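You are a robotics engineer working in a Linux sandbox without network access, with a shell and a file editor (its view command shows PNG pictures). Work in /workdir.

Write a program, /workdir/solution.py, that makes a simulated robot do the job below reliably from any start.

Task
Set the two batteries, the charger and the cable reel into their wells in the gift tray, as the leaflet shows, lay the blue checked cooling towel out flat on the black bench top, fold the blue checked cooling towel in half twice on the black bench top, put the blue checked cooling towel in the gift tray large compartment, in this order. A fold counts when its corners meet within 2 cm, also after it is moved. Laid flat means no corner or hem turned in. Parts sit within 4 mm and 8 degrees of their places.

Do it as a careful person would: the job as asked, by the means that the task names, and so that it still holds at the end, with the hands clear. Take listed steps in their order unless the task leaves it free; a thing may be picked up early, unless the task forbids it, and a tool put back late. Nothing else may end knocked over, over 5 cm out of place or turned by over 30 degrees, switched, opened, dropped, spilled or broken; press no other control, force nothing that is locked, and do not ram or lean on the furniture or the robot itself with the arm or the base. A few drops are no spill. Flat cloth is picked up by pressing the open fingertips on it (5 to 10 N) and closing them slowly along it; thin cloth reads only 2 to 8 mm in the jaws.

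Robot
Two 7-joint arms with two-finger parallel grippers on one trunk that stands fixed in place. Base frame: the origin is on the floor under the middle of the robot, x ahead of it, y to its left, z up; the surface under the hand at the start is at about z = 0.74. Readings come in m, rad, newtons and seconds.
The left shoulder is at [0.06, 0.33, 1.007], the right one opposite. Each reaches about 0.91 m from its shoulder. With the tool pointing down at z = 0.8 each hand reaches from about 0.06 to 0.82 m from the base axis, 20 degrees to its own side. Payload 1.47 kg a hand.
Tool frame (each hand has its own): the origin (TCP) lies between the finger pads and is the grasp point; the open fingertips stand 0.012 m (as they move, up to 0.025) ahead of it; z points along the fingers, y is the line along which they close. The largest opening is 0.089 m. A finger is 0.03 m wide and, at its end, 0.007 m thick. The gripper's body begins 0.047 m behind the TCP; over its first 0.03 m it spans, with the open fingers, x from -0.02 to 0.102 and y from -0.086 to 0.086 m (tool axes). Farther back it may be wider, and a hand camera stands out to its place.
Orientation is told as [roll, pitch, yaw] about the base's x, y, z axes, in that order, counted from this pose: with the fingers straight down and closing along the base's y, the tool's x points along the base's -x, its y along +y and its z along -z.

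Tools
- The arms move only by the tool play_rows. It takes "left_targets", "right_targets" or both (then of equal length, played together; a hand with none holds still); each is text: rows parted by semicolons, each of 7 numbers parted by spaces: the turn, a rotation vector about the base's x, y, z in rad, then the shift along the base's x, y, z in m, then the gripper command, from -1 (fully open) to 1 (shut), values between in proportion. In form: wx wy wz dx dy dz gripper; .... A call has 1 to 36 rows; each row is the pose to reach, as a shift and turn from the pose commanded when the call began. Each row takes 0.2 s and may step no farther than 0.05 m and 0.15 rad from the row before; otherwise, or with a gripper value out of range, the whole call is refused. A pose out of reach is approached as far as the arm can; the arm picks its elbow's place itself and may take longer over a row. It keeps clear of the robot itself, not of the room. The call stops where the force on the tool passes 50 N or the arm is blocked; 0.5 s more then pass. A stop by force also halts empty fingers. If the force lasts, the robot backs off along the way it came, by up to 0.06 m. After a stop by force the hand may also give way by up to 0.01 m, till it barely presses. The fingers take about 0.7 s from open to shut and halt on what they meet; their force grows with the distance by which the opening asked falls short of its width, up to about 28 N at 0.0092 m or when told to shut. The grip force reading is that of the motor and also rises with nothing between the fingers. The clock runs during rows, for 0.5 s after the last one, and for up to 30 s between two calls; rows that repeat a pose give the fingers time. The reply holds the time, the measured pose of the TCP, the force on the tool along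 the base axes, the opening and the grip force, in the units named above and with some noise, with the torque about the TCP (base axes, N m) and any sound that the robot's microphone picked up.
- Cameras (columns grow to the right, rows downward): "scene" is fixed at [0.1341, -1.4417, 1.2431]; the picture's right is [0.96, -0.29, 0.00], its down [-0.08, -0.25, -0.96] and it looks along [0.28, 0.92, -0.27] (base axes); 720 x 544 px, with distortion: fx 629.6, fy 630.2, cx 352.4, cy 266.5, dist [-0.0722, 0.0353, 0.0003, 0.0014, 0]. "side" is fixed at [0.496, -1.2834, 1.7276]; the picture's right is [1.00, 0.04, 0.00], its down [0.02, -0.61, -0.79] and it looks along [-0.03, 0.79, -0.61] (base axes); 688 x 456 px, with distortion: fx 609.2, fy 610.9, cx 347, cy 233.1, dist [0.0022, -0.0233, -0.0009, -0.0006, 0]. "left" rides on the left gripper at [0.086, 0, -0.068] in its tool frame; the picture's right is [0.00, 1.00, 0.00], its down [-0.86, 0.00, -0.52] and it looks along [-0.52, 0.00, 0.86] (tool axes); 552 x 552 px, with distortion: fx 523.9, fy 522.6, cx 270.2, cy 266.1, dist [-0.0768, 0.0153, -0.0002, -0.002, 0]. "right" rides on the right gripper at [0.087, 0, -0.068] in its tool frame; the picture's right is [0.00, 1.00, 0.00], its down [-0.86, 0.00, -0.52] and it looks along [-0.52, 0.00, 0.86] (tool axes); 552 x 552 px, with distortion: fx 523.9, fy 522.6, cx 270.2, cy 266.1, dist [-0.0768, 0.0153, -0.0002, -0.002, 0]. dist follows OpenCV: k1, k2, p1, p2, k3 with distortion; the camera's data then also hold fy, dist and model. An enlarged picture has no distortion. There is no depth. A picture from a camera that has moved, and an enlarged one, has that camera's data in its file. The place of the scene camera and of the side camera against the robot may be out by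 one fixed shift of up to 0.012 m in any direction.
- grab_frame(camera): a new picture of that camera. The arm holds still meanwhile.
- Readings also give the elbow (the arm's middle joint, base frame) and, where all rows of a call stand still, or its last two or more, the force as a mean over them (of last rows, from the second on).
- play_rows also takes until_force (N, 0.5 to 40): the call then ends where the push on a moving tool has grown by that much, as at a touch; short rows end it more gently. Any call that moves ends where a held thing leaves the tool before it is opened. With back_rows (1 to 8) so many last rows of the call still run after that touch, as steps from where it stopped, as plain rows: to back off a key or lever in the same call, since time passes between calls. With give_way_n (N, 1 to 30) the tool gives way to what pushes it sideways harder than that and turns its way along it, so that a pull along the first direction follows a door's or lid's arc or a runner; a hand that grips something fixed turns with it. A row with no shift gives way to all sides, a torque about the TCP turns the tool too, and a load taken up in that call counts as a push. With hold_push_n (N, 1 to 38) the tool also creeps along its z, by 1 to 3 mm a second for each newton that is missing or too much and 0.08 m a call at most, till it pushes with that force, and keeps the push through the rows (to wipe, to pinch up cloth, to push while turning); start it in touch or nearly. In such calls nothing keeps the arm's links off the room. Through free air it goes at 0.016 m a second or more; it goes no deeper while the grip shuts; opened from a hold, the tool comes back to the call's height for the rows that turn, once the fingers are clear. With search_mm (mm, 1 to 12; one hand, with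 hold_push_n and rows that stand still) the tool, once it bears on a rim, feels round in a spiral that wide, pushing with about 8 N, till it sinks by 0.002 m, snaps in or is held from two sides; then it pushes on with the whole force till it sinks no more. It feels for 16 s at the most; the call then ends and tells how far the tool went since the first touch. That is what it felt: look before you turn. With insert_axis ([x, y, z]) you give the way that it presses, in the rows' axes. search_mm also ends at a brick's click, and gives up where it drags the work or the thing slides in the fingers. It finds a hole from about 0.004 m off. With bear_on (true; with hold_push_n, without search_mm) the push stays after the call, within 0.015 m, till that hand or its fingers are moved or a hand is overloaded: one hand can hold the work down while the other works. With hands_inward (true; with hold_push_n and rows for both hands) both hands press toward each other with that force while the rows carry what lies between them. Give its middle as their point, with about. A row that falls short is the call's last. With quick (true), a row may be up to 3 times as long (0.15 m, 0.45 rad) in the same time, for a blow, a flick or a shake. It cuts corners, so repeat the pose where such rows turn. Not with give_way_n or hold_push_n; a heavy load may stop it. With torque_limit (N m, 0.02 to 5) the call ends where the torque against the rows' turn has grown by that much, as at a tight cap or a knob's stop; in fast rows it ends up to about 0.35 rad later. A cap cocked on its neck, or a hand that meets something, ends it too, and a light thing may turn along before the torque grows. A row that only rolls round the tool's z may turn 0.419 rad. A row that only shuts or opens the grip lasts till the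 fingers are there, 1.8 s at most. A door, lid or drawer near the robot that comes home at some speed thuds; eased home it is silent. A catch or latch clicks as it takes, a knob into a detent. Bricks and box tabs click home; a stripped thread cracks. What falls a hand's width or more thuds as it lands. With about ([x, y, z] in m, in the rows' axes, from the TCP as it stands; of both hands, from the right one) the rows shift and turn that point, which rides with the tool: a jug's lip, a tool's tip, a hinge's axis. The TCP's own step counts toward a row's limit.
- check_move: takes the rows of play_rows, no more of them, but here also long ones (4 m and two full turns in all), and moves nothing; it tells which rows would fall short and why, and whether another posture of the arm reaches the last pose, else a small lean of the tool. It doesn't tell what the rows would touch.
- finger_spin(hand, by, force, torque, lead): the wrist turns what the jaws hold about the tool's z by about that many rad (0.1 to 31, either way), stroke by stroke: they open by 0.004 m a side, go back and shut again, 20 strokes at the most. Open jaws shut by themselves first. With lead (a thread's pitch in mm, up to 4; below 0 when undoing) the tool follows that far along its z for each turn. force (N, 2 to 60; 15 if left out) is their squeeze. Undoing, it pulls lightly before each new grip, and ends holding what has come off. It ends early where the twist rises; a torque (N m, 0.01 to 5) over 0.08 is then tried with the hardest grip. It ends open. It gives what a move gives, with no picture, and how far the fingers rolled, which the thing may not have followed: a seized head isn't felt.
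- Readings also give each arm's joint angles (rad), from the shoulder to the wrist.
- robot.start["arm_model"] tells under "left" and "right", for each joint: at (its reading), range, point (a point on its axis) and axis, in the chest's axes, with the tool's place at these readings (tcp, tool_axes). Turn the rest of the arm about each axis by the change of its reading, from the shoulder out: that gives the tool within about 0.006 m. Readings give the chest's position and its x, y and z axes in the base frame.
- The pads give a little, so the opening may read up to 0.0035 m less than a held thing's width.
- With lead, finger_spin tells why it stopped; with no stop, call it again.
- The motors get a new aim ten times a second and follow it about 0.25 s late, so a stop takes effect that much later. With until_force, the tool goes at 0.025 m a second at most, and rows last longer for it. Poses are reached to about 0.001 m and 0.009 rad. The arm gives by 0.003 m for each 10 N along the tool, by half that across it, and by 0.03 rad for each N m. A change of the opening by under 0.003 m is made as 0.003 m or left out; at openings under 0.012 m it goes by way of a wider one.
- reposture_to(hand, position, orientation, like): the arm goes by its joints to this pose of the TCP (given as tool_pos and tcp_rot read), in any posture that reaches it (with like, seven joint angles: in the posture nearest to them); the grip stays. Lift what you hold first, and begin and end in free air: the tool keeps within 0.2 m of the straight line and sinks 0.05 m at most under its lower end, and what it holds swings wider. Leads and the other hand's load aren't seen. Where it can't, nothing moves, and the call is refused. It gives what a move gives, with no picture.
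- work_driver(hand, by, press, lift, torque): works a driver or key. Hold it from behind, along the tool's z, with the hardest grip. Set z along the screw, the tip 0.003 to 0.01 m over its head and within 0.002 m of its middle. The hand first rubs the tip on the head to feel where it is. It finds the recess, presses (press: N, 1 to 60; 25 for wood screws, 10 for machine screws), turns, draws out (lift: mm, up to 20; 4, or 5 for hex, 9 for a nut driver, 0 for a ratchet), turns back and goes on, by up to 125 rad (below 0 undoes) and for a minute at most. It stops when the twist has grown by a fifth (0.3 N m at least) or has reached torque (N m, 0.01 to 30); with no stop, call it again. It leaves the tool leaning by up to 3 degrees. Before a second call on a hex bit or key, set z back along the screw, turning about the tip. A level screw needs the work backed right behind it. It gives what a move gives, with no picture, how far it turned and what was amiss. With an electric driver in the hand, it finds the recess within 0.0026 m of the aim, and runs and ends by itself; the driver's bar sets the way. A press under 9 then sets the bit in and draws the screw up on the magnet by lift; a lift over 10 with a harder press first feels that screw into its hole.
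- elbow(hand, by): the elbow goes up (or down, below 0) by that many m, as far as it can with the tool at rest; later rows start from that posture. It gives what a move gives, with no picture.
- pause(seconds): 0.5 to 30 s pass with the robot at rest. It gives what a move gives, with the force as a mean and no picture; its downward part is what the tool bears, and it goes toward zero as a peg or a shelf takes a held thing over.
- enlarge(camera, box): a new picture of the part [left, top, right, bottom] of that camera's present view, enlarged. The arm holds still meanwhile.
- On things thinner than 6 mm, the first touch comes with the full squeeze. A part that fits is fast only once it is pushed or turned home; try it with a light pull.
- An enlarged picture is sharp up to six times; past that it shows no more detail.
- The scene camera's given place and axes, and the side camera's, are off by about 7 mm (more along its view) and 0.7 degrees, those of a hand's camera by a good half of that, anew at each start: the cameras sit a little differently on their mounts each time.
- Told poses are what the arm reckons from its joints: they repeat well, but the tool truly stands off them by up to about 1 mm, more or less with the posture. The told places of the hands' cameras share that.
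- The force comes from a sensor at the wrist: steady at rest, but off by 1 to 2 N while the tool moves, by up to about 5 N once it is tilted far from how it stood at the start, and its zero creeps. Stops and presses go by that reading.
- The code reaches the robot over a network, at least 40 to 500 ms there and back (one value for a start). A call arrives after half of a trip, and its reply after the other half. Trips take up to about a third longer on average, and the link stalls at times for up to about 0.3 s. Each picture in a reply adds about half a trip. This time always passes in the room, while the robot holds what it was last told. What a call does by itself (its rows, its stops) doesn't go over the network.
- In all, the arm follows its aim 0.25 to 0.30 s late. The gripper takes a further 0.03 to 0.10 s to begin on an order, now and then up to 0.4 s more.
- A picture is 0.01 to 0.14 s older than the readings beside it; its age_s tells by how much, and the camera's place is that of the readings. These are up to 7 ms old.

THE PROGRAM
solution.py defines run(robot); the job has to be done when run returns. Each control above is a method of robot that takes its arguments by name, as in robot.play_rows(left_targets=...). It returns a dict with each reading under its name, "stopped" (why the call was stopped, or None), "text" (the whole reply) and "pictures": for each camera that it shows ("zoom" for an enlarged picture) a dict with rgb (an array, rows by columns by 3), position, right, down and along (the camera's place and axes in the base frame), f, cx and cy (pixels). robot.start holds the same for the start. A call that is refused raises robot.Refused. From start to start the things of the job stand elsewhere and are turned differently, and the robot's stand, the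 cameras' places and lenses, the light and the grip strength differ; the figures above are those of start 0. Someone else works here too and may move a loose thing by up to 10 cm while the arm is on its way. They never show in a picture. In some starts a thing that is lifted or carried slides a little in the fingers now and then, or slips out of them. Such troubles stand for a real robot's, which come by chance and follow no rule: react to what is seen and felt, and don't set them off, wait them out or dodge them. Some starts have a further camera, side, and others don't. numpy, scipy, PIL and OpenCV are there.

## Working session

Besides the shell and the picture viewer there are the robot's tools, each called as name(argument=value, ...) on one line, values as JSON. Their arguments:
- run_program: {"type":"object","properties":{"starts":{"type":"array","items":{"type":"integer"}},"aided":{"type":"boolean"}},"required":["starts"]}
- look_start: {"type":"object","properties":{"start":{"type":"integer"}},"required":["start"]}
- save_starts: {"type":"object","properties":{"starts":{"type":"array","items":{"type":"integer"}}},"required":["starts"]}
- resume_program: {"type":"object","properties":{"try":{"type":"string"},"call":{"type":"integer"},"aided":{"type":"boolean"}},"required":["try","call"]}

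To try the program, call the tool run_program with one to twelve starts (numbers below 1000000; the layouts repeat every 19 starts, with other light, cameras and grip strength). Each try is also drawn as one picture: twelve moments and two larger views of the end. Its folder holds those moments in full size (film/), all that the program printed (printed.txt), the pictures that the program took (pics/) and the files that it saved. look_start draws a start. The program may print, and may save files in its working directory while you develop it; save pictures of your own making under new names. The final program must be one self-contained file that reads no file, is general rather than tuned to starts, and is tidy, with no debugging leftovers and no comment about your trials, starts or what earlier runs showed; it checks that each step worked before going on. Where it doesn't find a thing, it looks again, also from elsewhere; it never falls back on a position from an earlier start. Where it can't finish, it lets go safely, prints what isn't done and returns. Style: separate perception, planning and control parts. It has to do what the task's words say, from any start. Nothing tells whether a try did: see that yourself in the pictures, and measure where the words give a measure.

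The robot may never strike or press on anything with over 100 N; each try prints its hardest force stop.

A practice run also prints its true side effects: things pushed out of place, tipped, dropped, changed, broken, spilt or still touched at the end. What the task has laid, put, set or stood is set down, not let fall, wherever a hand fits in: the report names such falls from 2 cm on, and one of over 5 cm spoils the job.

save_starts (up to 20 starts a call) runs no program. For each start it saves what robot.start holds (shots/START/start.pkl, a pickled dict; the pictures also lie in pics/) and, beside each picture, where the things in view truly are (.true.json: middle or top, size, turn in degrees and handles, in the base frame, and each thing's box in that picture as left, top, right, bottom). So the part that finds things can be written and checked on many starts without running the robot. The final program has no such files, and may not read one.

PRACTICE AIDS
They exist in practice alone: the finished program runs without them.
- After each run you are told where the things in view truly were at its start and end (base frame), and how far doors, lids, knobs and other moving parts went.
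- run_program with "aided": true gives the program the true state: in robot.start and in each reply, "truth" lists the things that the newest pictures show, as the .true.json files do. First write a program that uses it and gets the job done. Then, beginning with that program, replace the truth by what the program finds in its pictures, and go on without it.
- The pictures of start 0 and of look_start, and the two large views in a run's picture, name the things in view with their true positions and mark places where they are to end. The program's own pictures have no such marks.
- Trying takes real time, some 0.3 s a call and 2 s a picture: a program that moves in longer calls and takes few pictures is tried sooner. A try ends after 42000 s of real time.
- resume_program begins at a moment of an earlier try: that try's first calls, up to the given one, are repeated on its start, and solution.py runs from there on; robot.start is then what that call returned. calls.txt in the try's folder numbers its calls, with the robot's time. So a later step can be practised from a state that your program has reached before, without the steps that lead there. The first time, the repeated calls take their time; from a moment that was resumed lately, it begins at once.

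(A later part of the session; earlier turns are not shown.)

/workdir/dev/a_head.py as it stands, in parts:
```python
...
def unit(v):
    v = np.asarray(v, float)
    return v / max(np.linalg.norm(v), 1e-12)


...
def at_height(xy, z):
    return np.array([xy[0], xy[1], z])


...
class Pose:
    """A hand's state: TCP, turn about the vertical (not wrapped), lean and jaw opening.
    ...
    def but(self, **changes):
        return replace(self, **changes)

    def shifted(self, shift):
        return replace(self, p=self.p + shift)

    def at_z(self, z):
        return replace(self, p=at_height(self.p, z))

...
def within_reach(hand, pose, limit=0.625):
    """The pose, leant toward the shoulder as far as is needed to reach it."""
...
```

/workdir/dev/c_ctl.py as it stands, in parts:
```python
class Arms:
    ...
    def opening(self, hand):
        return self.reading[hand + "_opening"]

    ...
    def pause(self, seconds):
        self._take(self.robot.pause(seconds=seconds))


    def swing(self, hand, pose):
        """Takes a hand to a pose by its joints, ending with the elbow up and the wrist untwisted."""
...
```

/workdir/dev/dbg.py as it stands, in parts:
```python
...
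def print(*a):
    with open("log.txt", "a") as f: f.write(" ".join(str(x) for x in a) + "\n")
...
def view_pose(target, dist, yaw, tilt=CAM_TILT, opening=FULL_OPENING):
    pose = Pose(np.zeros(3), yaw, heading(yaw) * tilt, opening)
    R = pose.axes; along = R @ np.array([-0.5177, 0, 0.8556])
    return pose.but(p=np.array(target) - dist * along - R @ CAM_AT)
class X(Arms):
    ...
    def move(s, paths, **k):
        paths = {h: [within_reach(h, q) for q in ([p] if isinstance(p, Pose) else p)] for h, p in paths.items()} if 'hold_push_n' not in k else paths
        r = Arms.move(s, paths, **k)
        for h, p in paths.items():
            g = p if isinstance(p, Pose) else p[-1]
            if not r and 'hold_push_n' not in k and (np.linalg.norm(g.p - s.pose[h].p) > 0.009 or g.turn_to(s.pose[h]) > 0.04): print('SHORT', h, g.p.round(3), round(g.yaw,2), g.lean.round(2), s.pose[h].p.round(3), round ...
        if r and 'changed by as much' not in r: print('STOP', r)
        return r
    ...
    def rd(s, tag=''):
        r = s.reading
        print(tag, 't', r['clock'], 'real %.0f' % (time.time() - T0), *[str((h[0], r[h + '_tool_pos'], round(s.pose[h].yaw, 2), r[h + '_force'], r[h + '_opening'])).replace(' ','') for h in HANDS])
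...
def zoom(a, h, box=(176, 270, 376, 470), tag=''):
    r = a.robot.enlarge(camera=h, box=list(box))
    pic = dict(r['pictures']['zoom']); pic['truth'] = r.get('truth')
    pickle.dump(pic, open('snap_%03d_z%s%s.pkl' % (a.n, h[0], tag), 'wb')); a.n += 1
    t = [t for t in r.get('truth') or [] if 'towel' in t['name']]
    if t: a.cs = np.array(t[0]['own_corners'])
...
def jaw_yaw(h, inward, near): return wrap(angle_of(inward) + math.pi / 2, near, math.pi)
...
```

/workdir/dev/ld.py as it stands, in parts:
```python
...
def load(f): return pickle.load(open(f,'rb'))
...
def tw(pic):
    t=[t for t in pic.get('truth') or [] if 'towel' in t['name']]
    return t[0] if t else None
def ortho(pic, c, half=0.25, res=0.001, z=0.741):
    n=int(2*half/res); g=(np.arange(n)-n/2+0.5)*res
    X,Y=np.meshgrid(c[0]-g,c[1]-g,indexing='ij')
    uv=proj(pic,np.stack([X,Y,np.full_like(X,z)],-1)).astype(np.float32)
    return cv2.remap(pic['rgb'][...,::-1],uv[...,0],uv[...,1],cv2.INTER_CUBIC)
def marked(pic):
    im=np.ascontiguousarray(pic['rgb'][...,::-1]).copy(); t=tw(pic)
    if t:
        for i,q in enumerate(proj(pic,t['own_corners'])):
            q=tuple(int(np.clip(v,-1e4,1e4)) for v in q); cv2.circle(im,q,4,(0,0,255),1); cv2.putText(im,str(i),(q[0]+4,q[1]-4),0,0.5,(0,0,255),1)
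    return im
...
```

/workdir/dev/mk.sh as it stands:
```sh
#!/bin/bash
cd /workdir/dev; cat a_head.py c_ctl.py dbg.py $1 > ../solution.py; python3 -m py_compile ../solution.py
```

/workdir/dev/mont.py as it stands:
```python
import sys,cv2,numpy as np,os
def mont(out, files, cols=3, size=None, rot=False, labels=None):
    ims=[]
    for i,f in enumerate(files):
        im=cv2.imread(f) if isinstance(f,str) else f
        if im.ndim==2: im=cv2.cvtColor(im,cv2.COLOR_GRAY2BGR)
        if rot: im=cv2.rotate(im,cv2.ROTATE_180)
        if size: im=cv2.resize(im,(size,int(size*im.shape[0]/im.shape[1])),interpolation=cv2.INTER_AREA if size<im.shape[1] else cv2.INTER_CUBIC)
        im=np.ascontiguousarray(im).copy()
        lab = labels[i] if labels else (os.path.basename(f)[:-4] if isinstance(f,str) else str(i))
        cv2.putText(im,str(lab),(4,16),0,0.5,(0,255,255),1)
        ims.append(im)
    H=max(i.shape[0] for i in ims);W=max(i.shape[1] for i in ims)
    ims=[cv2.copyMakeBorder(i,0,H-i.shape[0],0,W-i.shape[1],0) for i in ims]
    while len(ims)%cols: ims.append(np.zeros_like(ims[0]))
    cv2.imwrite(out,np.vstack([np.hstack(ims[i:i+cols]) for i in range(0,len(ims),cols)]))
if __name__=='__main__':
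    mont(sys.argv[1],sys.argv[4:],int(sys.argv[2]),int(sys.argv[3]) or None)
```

View /workdir/v/a.jpg

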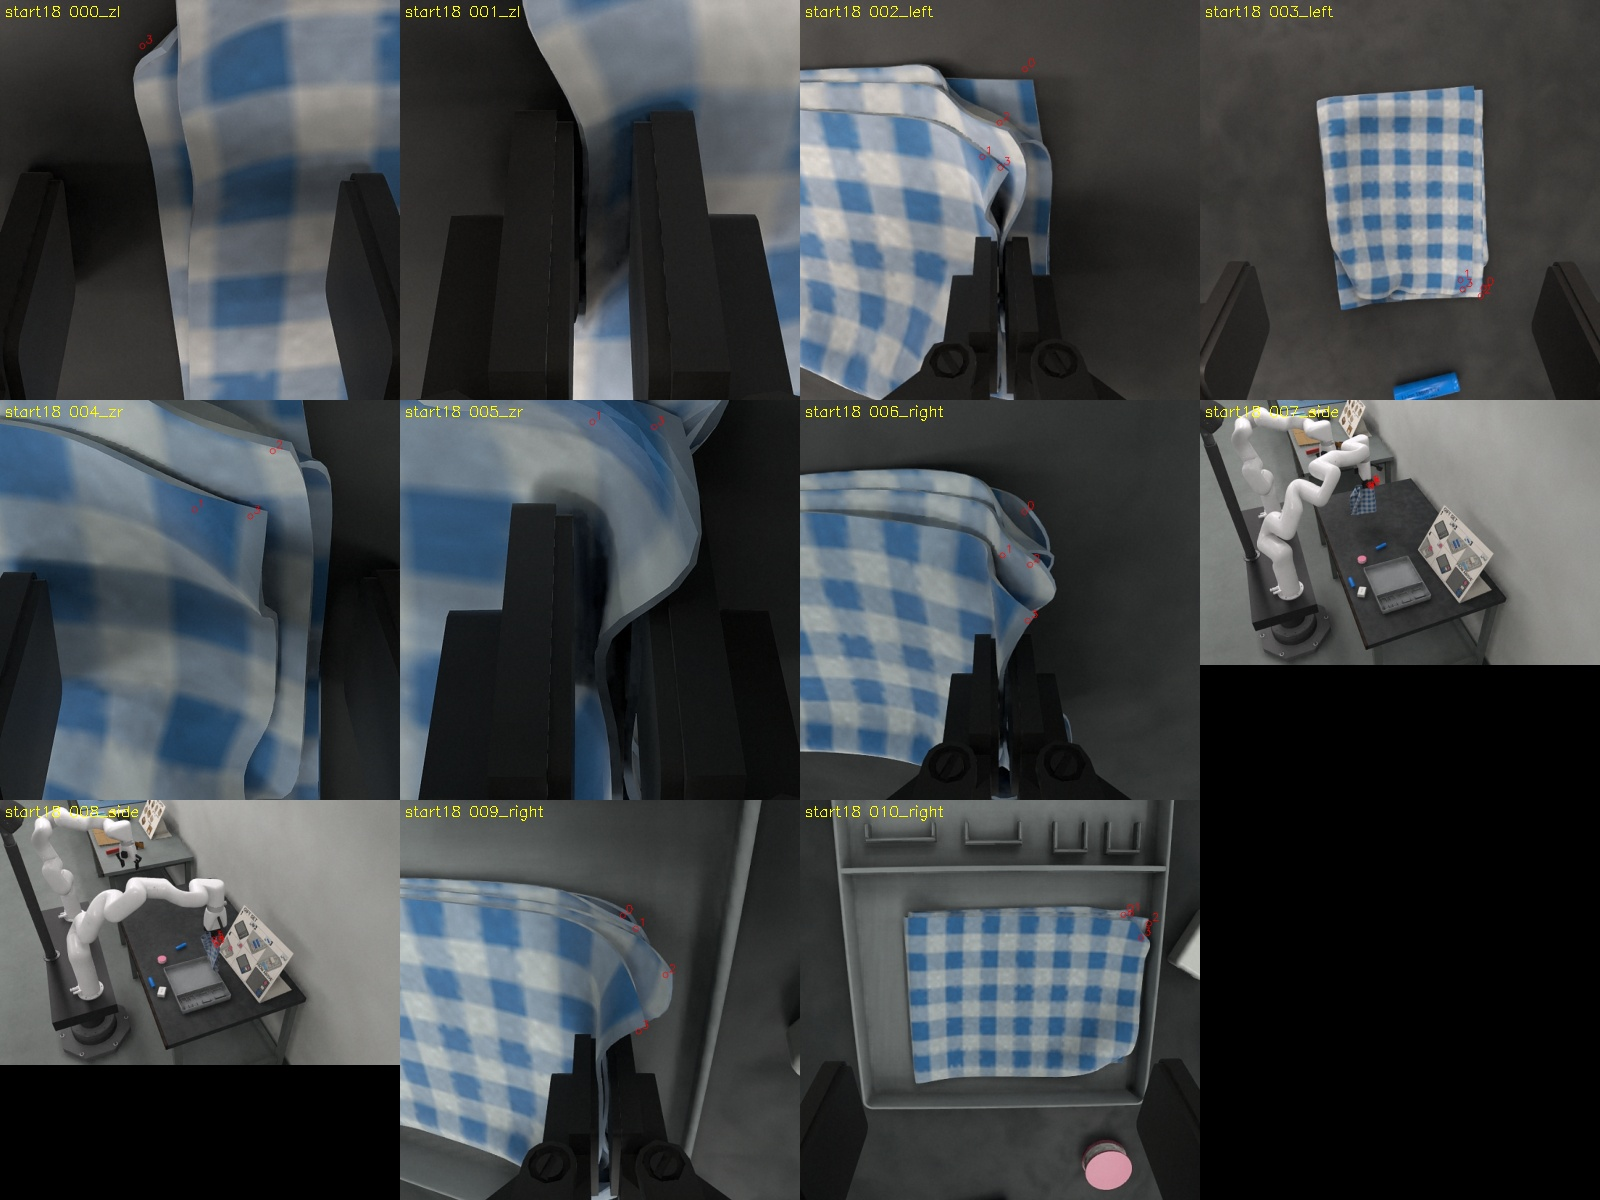

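```bash
cd /workdir
ls runs/005_start1; python3 - <<'E'
import sys; sys.path.insert(0,'dev')
from ld import *
ims=[];lab=[]
for d in sorted(glob.glob('runs/005_start*')):
    f=sorted(glob.glob(d+'/snap*'))[0]; p=load(f); t=tw(p); c=t['centre']
    o=ortho(p,c,0.2,0.001)
    for i,q in enumerate(t['own_corners']):
        u=(int(200-(q[1]-c[1])*1000),int(200-(q[0]-c[0])*1000)); cv2.circle(o,u,4,(0,0,255),1); cv2.putText(o,str(i),(u[0]+4,u[1]),0,0.5,(0,0,255),1)
    ims.append(o); lab.append(d[9:]+' %.2f %.2f'%tuple(c[:2]))
mont('v/a.jpg',ims,4,400,labels=lab)
E
```

```text
calls.txt
film
film.png
pics
printed.txt
snap_000_left.pkl
solution.py
```

View /workdir/v/a.jpg

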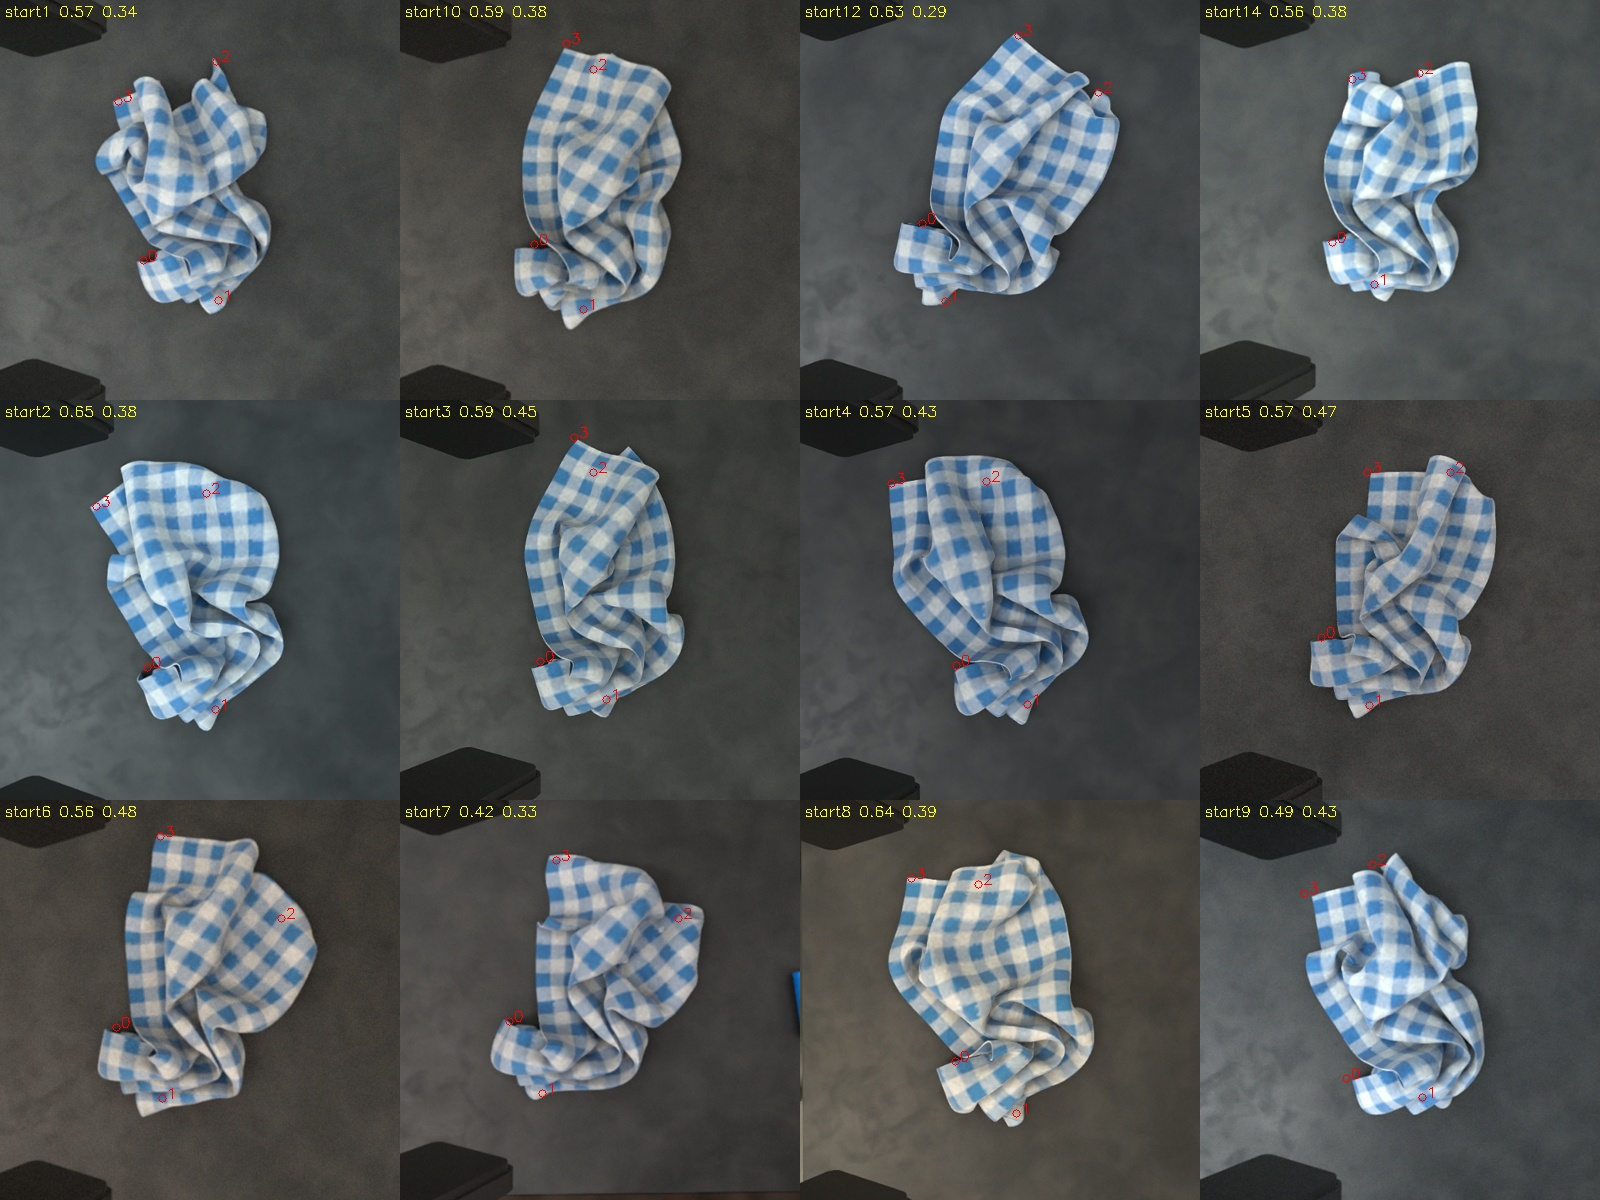

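```bash
cd /workdir; cat > dev/e1.py <<'E'
CASES = {(0.56, 0.485): ((-1, -1), 'ABS'), (0.419, 0.325): ((-1, -1), 'CCB'), (0.627, 0.29): ((-1, 0), 'EEA'), (0.589, 0.377): ((-.87, -.5), 'DDA')}
def run(robot):
    a = X(robot); h = 'left'
    T = [t for t in robot.start['truth'] if 'towel' in t['name']][0]
    key = min(CASES, key=lambda k: np.linalg.norm(np.array(k) - T['centre'][:2]))
    i, order = CASES[key]; i = unit(i); a.cs = np.array(T['own_corners'])
    y = jaw_yaw(h, i, 2.5)
    a.swing(h, within_reach(h, Pose(at_height(a.cs[3], 0.9), y)))
    for v in order:
        c = a.cs[3]; print('variant', v, c)
        if v == 'S':
            a.move({h: [Pose(at_height(c[:2] + i * 0.035, z), y, opening=0.) for z in (0.85, 0.769)]})
            a.move({h: Pose(at_height(c[:2] - i * 0.04, 0.7675), y, opening=0.)}, step=0.01)
        else:
            depth, w, end, hold, dy = dict(A=(.032, .05, 0, 1, 0), B=(.032, .05, 0, 30, 0), C=(.048, .066, 0, 1, 0), D=(.032, .05, 0.004, 1, 0), E=(.05, .045, 0, 1, math.pi / 2))[v]
            p = Pose(at_height(c[:2] + i * (depth - w / 2), 0.769), y + dy, opening=w)
            a.move({h: [p.at_z(0.85), p]})
            a.move({h: a.pose[h]}, settle=1, hold_push_n=7)
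            for _ in range(3):
                if not a.move({h: a.pose[h].but(opening=end)}, jaw=0.007, hold_push_n=7): break
                a.pose[h].opening = a.opening(h)
            a.move({h: a.pose[h].at_z(0.80)}); zoom(a, h, tag=v); print('  lifted', a.opening(h), a.pose[h].p, a.cs[3])
            a.pause(hold)
            a.move({h: a.pose[h].at_z(0.778)})
            a.move({h: a.pose[h].but(opening=0.04)}, jaw=0.015)
        a.move({h: Pose(at_height(c, 0.82), y)}); zoom(a, h, (126, 130, 426, 430), tag=v); print('  after', a.cs[3])
E
dev/mk.sh e1.py
```

```text
(no output)
```

run_program(starts=[6,7,12,10], aided=true)

```text
start 6: the program ran to its end; ended at 76 s after 25 calls; force stops 0; side effects: none; picture: runs/018_start6/film.png
truly, at the start (base frame, m): gift battery middle [0.492, 0.223, 0.749], turned -96.0 degrees; gift battery middle [0.323, -0.044, 0.749], turned -94.0 degrees; charger middle [0.321, -0.263, 0.751], turned 9.0 degrees; cable reel middle [0.473, 0.092, 0.749], turned -98.0 degrees; blue checked cooling towel middle [0.56, 0.485, 0.757], its own corners [[0.533, 0.569, 0.741], [0.462, 0.522, 0.741], [0.642, 0.403, 0.749], [0.724, 0.524, 0.741]], 32% lying open; black bench top top [0.62, 0.13, 0.74], turned 90.0 degrees; gift tray large compartment top [0.51, -0.141, 0.744], turned -90.0 degrees; gift tray middle [0.51, -0.19, 0.755], turned -90.0 degrees; leaflet middle [0.77, -0.144, 0.873], turned -93.0 degrees
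truly, at the end (base frame, m): gift battery middle [0.492, 0.223, 0.749], turned -96.0 degrees; gift battery middle [0.323, -0.044, 0.749], turned -94.0 degrees; charger middle [0.321, -0.263, 0.751], turned 9.0 degrees; cable reel middle [0.473, 0.092, 0.749], turned -98.0 degrees; blue checked cooling towel middle [0.604, 0.503, 0.755], its own corners [[0.534, 0.586, 0.741], [0.461, 0.525, 0.741], [0.655, 0.437, 0.744], [0.784, 0.593, 0.741]], 44% lying open; black bench top top [0.62, 0.13, 0.74], turned 90.0 degrees; gift tray large compartment top [0.51, -0.141, 0.744], turned -90.0 degrees; gift tray middle [0.51, -0.19, 0.755], turned -90.0 degrees; leaflet middle [0.77, -0.144, 0.873], turned -93.0 degrees

start 7: the program ran to its end; ended at 81 s after 31 calls; force stops 0; side effects: none; picture: runs/018_start7/film.png
truly, at the start (base frame, m): gift battery middle [0.409, 0.118, 0.749], turned -82.0 degrees; gift battery middle [0.265, -0.27, 0.749], turned -175.0 degrees; charger middle [0.384, -0.498, 0.751], turned 147.0 degrees; cable reel middle [0.284, -0.079, 0.749], turned -93.0 degrees; blue checked cooling towel middle [0.419, 0.325, 0.758], its own corners [[0.397, 0.416, 0.741], [0.326, 0.383, 0.741], [0.5, 0.247, 0.741], [0.558, 0.369, 0.741]], 27% lying open; black bench top top [0.57, 0.03, 0.74], turned 90.0 degrees; gift tray large compartment top [0.46, -0.241, 0.744], turned -90.0 degrees; gift tray middle [0.46, -0.29, 0.755], turned -90.0 degrees; leaflet middle [0.78, -0.241, 0.873], turned -100.0 degrees
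truly, at the end (base frame, m): gift battery middle [0.409, 0.118, 0.749], turned -82.0 degrees; gift battery middle [0.265, -0.27, 0.749], turned -175.0 degrees; charger middle [0.384, -0.498, 0.751], turned 147.0 degrees; cable reel middle [0.284, -0.079, 0.749], turned -93.0 degrees; blue checked cooling towel middle [0.43, 0.328, 0.756], its own corners [[0.397, 0.416, 0.741], [0.326, 0.383, 0.741], [0.511, 0.255, 0.741], [0.576, 0.379, 0.741]], 35% lying open; black bench top top [0.57, 0.03, 0.74], turned 90.0 degrees; gift tray large compartment top [0.46, -0.241, 0.744], turned -90.0 degrees; gift tray middle [0.46, -0.29, 0.755], turned -90.0 degrees; leaflet middle [0.78, -0.241, 0.873], turned -100.0 degrees

start 12: the program ran to its end; ended at 62 s after 31 calls; force stops 0; side effects: none; picture: runs/018_start12/film.png
truly, at the start (base frame, m): gift battery middle [0.34, -0.268, 0.749], turned 11.0 degrees; gift battery middle [0.418, -0.079, 0.749], turned -89.0 degrees; charger middle [0.367, -0.394, 0.751], turned -54.0 degrees; cable reel middle [0.383, 0.064, 0.749], turned 15.0 degrees; blue checked cooling towel middle [0.627, 0.29, 0.757], its own corners [[0.604, 0.367, 0.741], [0.526, 0.345, 0.741], [0.735, 0.192, 0.741], [0.791, 0.271, 0.741]], 30% lying open; black bench top top [0.67, 0.03, 0.74], turned 90.0 degrees; gift tray large compartment top [0.56, -0.241, 0.744], turned -90.0 degrees; gift tray middle [0.56, -0.29, 0.755], turned -90.0 degrees; leaflet middle [0.831, -0.193, 0.873], turned -83.0 degrees
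truly, at the end (base frame, m): gift battery middle [0.34, -0.268, 0.749], turned 11.0 degrees; gift battery middle [0.418, -0.079, 0.749], turned -89.0 degrees; charger middle [0.367, -0.394, 0.751], turned -54.0 degrees; cable reel middle [0.383, 0.064, 0.749], turned 15.0 degrees; blue checked cooling towel middle [0.634, 0.293, 0.756], its own corners [[0.606, 0.389, 0.741], [0.526, 0.346, 0.741], [0.736, 0.194, 0.741], [0.787, 0.302, 0.758]], 31% lying open; black bench top top [0.67, 0.03, 0.74], turned 90.0 degrees; gift tray large compartment top [0.56, -0.241, 0.744], turned -90.0 degrees; gift tray middle [0.56, -0.29, 0.755], turned -90.0 degrees; leaflet middle [0.831, -0.193, 0.873], turned -83.0 degrees

start 10: the program ran to its end; ended at 54 s after 31 calls; force stops 0; side effects: none; picture: runs/018_start10/film.png
truly, at the start (base frame, m): gift battery middle [0.28, -0.245, 0.749], turned -168.0 degrees; gift battery middle [0.399, -0.455, 0.749], turned 145.0 degrees; charger middle [0.341, -0.277, 0.751], turned 60.0 degrees; cable reel middle [0.408, 0.089, 0.749], turned 85.0 degrees; blue checked cooling towel middle [0.589, 0.377, 0.757], its own corners [[0.544, 0.443, 0.741], [0.48, 0.394, 0.741], [0.72, 0.384, 0.741], [0.745, 0.411, 0.741]], 29% lying open; black bench top top [0.62, 0.08, 0.74], turned 90.0 degrees; gift tray large compartment top [0.51, -0.191, 0.744], turned -90.0 degrees; gift tray middle [0.51, -0.24, 0.755], turned -90.0 degrees
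truly, at the end (base frame, m): gift battery middle [0.28, -0.245, 0.749], turned -168.0 degrees; gift battery middle [0.399, -0.455, 0.749], turned 145.0 degrees; charger middle [0.341, -0.277, 0.751], turned 60.0 degrees; cable reel middle [0.408, 0.089, 0.749], turned 85.0 degrees; blue checked cooling towel middle [0.605, 0.384, 0.756], its own corners [[0.547, 0.453, 0.741], [0.48, 0.394, 0.741], [0.723, 0.383, 0.741], [0.782, 0.439, 0.741]], 35% lying open; black bench top top [0.62, 0.08, 0.74], turned 90.0 degrees; gift tray large compartment top [0.51, -0.191, 0.744], turned -90.0 degrees; gift tray middle [0.51, -0.24, 0.755], turned -90.0 degrees
```

```bash
cd /workdir; for d in runs/018*; do echo $d; cat $d/log.txt | cut -c1-200; done; python3 dev/ld.py 6 270 "runs/018*/snap*"
```

```text
runs/018_start10
variant D [0.745 0.411 0.741]
  lifted 0.0042 [0.7395 0.4091 0.7939] [0.739 0.413 0.766]
  after [0.752 0.422 0.741]
variant D [0.752 0.422 0.741]
  lifted 0.0023 [0.7457 0.4189 0.7941] [0.745 0.42  0.775]
  after [0.764 0.429 0.747]
variant A [0.764 0.429 0.747]
  lifted 0.0019 [0.7582 0.4256 0.7936] [0.758 0.427 0.785]
  after [0.782 0.439 0.741]
runs/018_start12
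variant E [0.791 0.271 0.741]
  lifted 0.002 [0.7633 0.2708 0.7925] [0.781 0.284 0.769]
  after [0.783 0.288 0.741]
variant E [0.783 0.288 0.741]
  lifted 0.0024 [0.7551 0.2884 0.7941] [0.771 0.288 0.784]
  after [0.771 0.304 0.764]
variant A [0.771 0.304 0.764]
  lifted 0.0 [0.7637 0.304  0.7936] [0.781 0.297 0.76 ]
  after [0.787 0.302 0.758]
runs/018_start6
variant A [0.724 0.524 0.741]
  lifted 0.002 [0.7187 0.519  0.7941] [0.72  0.519 0.77 ]
  after [0.733 0.534 0.741]
variant B [0.733 0.534 0.741]
  lifted 0.0028 [0.7264 0.529  0.7927] [0.727 0.531 0.771]
  after [0.742 0.546 0.741]
variant S [0.742 0.546 0.741]
  after [0.784 0.593 0.741]
runs/018_start7
variant C [0.558 0.369 0.741]
  lifted 0.0027 [0.5463 0.3586 0.797 ] [0.55  0.356 0.772]
  after [0.566 0.372 0.741]
variant C [0.566 0.372 0.741]
  lifted 0.0027 [0.5548 0.3619 0.7952] [0.557 0.361 0.776]
  after [0.573 0.382 0.741]
variant B [0.573 0.382 0.741]
  lifted 0.0027 [0.5679 0.3769 0.7965] [0.57  0.375 0.771]
  after [0.576 0.379 0.741]
```

View /workdir/v/a.jpg

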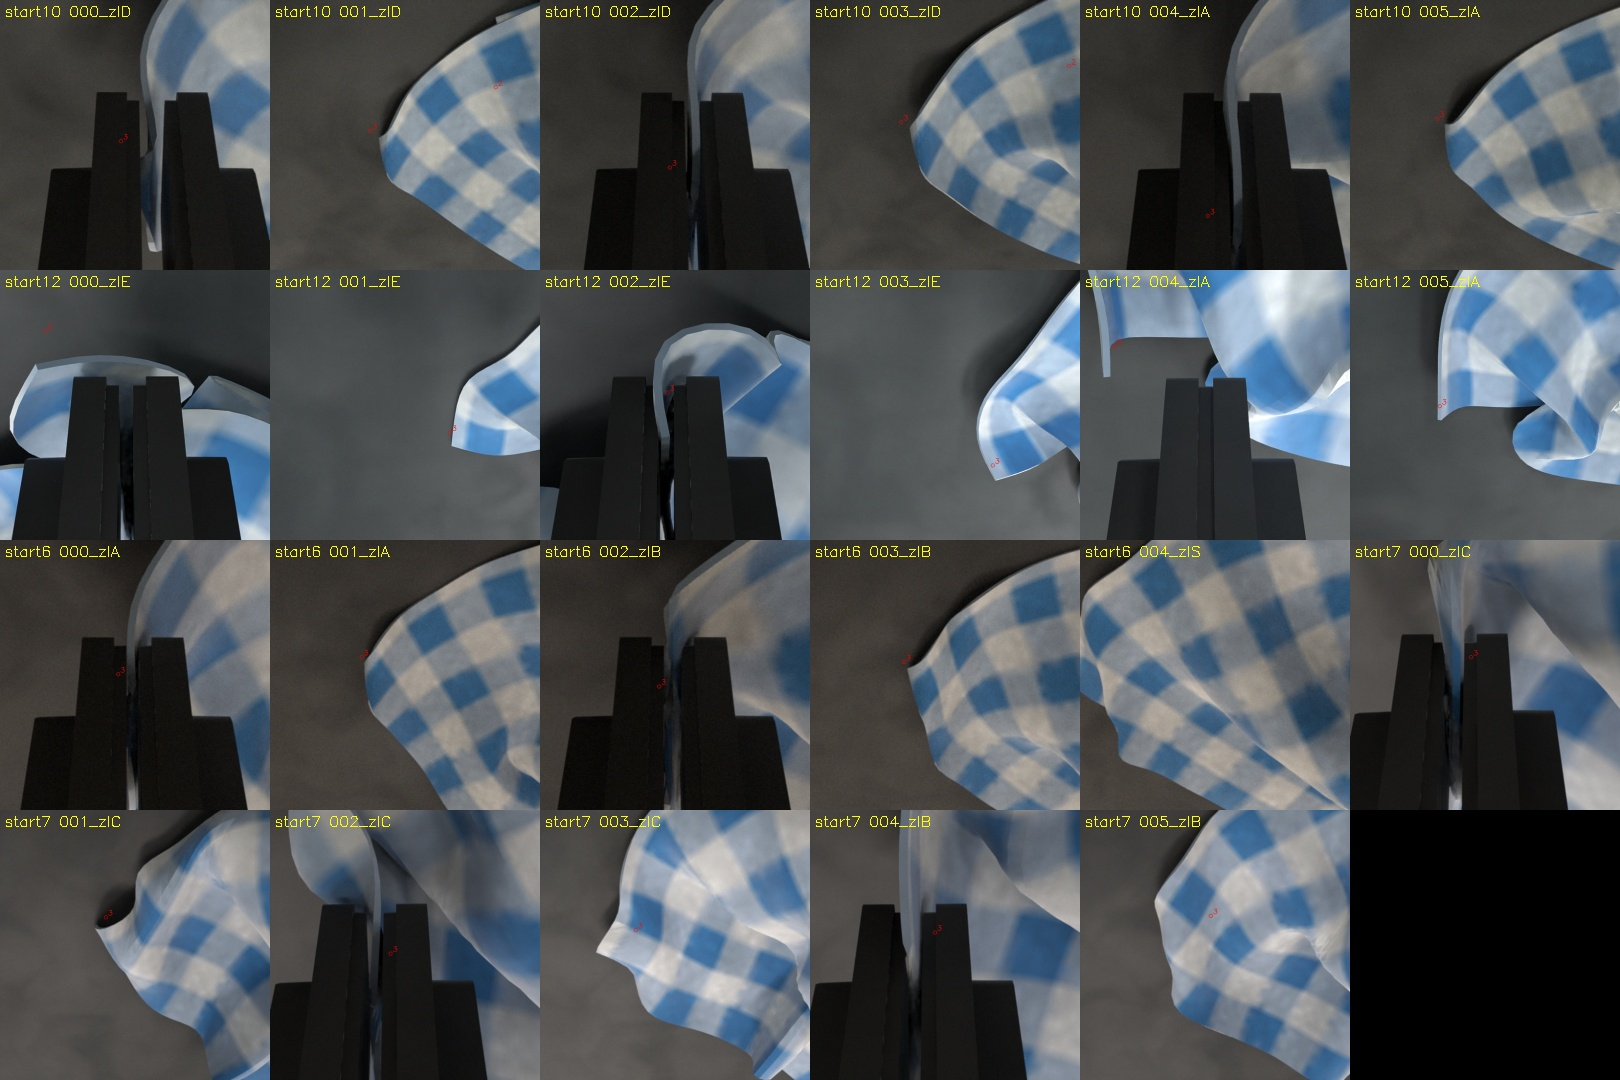

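```bash
cd /workdir; cat >> dev/dbg.py <<'E'
def px(pic, P):
    d = np.asarray(P) - pic['position']; z = d @ pic['along']
    return pic['cx'] + pic['f'] * (d @ pic['right']) / z, pic['cy'] + pic['f'] * (d @ pic['down']) / z
def peek(a, h, c, yaw, tag='', tilt=-0.35, dist=0.2, half=80):
    q = view_pose(c, dist, yaw, tilt)
    a.move({h: [a.pose[h].at_z(max(a.pose[h].p[2], 0.82)), q]})
    zoom(a, h, (270 - half, 266 - half, 270 + half, 266 + half), tag)
E
cat > dev/e1.py <<'E'
def run(robot):
    a = X(robot); h = 'left'
    a.cs = np.array([[0.624,-0.097,0.749],[0.357,-0.085,0.741],[0.335,0.295,0.746],[0.616,0.285,0.748]])
    i = unit([-1, -1]); y = 2.36
    peek(a, h, a.cs[3], y); c = a.cs[3].copy()
    a.move({h: [Pose(at_height(c[:2] + i * 0.03, z), y, opening=0.) for z in (0.82, 0.7685)]})
    a.move({h: Pose(at_height(c[:2] - i * 0.035, 0.7685), y, opening=0.)}, step=0.01); a.rd('stroked')
    peek(a, h, c, y); print(a.cs)
    c = a.cs[3].copy()
    a.move({h: [Pose(at_height(c[:2] + i * 0.03, z), y, opening=0.) for z in (0.82, 0.7685)]})
    a.move({h: Pose(at_height(c[:2] - i * 0.012, 0.7685), y, opening=0.)}, step=0.01); a.rd('stroked')
    a.move({h: a.pose[h]}, settle=8, hold_push_n=8); a.rd('pressed'); zoom(a, h); print(a.cs)
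    peek(a, h, c, y); print(a.cs)
    h = 'right'; i = unit([1, 1]); y = -3.93; c = a.cs[1].copy()
    peek(a, h, c, y)
    a.move({h: [Pose(at_height(c[:2] + i * 0.0, z), y, opening=0.) for z in (0.82, 0.770)]})
    a.move({h: a.pose[h]}, settle=3, hold_push_n=3); a.rd('pressed')
    a.move({h: a.pose[h].shifted(at_height(i * 0.03, 0))}, step=0.005, hold_push_n=3); a.rd('slid')
    peek(a, h, c, y); print(a.cs)
E
dev/mk.sh e1.py
```

```text
(no output)
```

resume_program(try="014_start18", call=76, aided=true)

```text
start 18: the program ran to its end; ended at 235 s after 19 calls; force stops 0; side effects: none; picture: runs/019_start18/film.png
truly, at the start (base frame, m): gift battery middle [0.581, -0.198, 0.749], turned -75.0 degrees; gift battery middle [0.354, -0.401, 0.749], turned 2.0 degrees; charger middle [0.384, -0.48, 0.751], turned 60.0 degrees; cable reel middle [0.451, -0.26, 0.749], turned 124.0 degrees; blue checked cooling towel middle [0.544, 0.193, 0.755], its own corners [[0.497, 0.253, 0.741], [0.434, 0.2, 0.741], [0.674, 0.188, 0.741], [0.699, 0.255, 0.741]], 31% lying open; black bench top top [0.67, -0.17, 0.74], turned 90.0 degrees; gift tray large compartment top [0.56, -0.441, 0.744], turned -90.0 degrees; gift tray middle [0.56, -0.49, 0.755], turned -90.0 degrees
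truly, at the end (base frame, m): gift battery middle [0.581, -0.198, 0.75], turned -75.0 degrees; gift battery middle [0.354, -0.401, 0.749], turned 2.0 degrees; charger middle [0.384, -0.48, 0.751], turned 60.0 degrees; cable reel middle [0.451, -0.26, 0.749], turned 124.0 degrees; blue checked cooling towel middle [0.481, 0.098, 0.741], its own corners [[0.624, -0.097, 0.749], [0.373, -0.077, 0.741], [0.335, 0.295, 0.746], [0.624, 0.292, 0.75]], 98% lying open; black bench top top [0.67, -0.17, 0.74], turned 90.0 degrees; gift tray large compartment top [0.56, -0.441, 0.744], turned -90.0 degrees; gift tray middle [0.56, -0.49, 0.755], turned -90.0 degrees
```

```bash
cd /workdir; d=$(ls -d runs/* | tail -1); cat $d/log.txt | cut -c1-200; python3 dev/ld.py 3 500 "$d/snap*"
```

```text
stroked t 209.0 real 17 ('l',[0.6412,0.3083,0.7686],2.37,[-0.4,0.2,0.3],0.0) ('r',[0.45,-0.3297,0.9497],-4.0,[0.0,0.2,0.0],0.0623)
[[ 0.624 -0.097  0.749]
 [ 0.357 -0.085  0.741]
 [ 0.335  0.295  0.746]
 [ 0.624  0.291  0.75 ]]
stroked t 215.8 real 26 ('l',[0.6321,0.3001,0.7695],2.36,[-0.5,0.0,0.0],0.0) ('r',[0.4501,-0.3294,0.9504],-4.0,[-0.4,0.1,-0.1],0.0623)
pressed t 218.5 real 31 ('l',[0.6319,0.3,0.7644],2.36,[-6.8,0.9,9.1],0.0) ('r',[0.4499,-0.3295,0.9505],-4.0,[-0.5,0.2,-0.2],0.0623)
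[[ 0.624 -0.097  0.749]
 [ 0.357 -0.085  0.741]
 [ 0.335  0.295  0.746]
 [ 0.627  0.294  0.747]]
[[ 0.624 -0.097  0.749]
 [ 0.357 -0.085  0.741]
 [ 0.335  0.295  0.746]
 [ 0.624  0.292  0.75 ]]
pressed t 229.5 real 47 ('l',[0.6604,0.2563,0.8376],2.36,[-0.6,0.1,0.2],0.0889) ('r',[0.3577,-0.085,0.7668],-3.93,[-2.2,-1.1,5.4],0.0)
slid t 231.7 real 54 ('l',[0.6604,0.2564,0.8375],2.36,[-0.5,0.0,0.2],0.0889) ('r',[0.3785,-0.0639,0.7669],-3.93,[-1.8,-0.6,3.1],0.0)
[[ 0.624 -0.097  0.749]
 [ 0.373 -0.077  0.741]
 [ 0.335  0.295  0.746]
 [ 0.624  0.292  0.75 ]]
```

View /workdir/v/a.jpg

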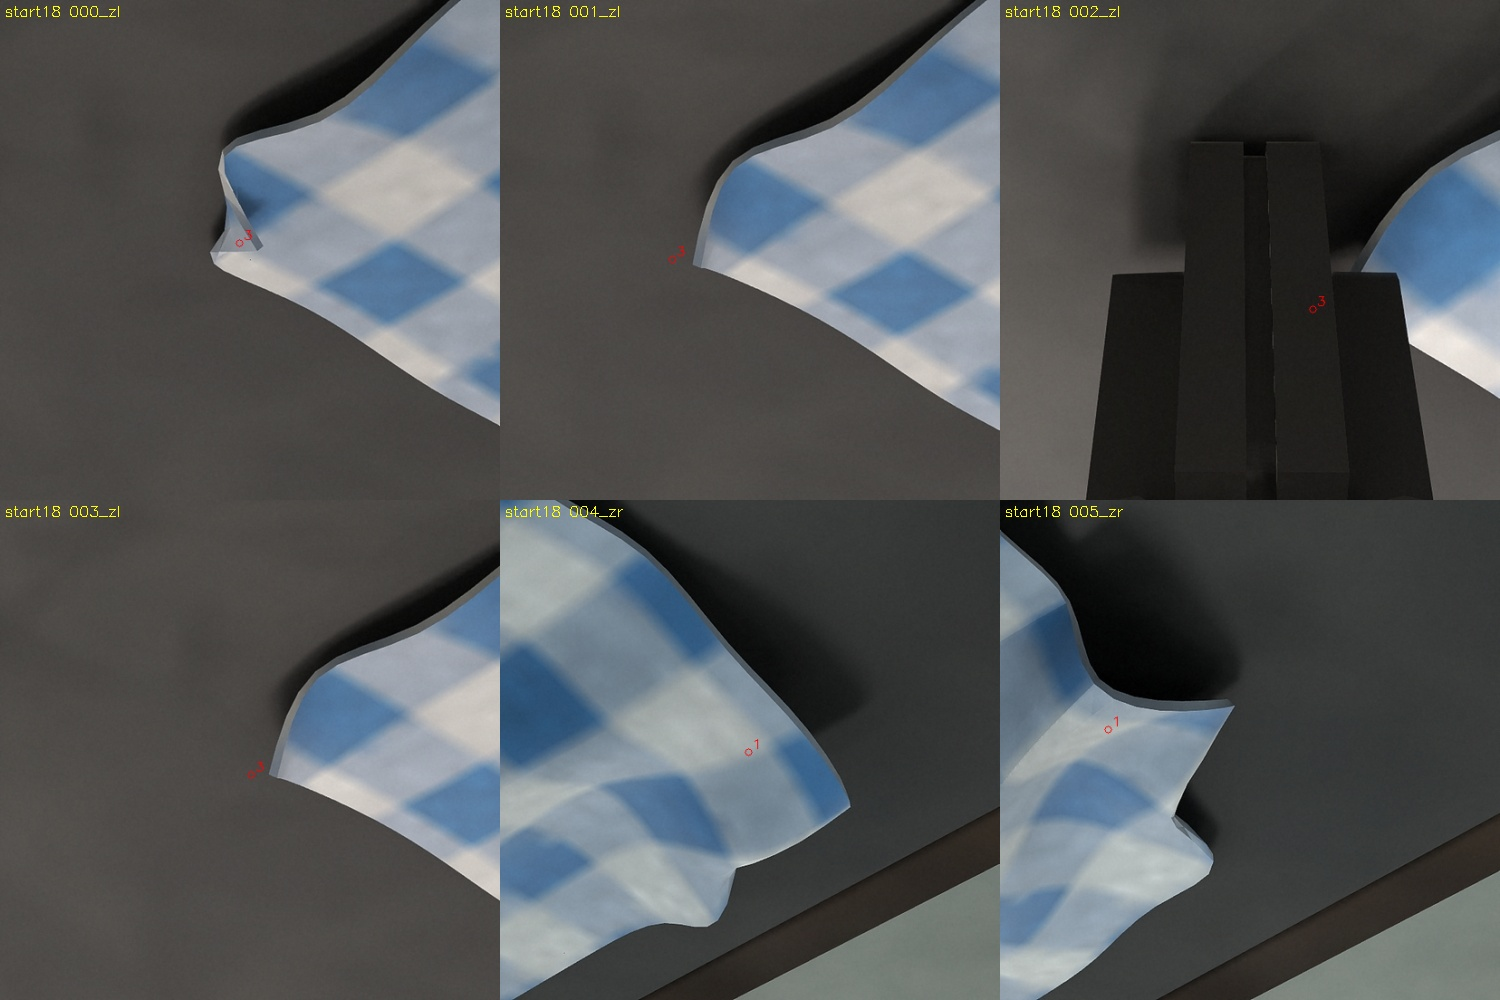

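```bash
cd /workdir
python3 - <<'E'
import sys; sys.path.insert(0,'dev')
from ld import *
ims=[];lab=[]
for f in sorted(glob.glob('runs/00[23]_start0/snap*')):
    r=load(f); p=list(r['pictures'].values())[0]
    ims.append(p['rgb'][...,::-1]); lab.append(f[5:8]+f[-14:-4])
mont('v/a.jpg',ims,7,240,labels=lab)
E
```

```text
(no output)
```

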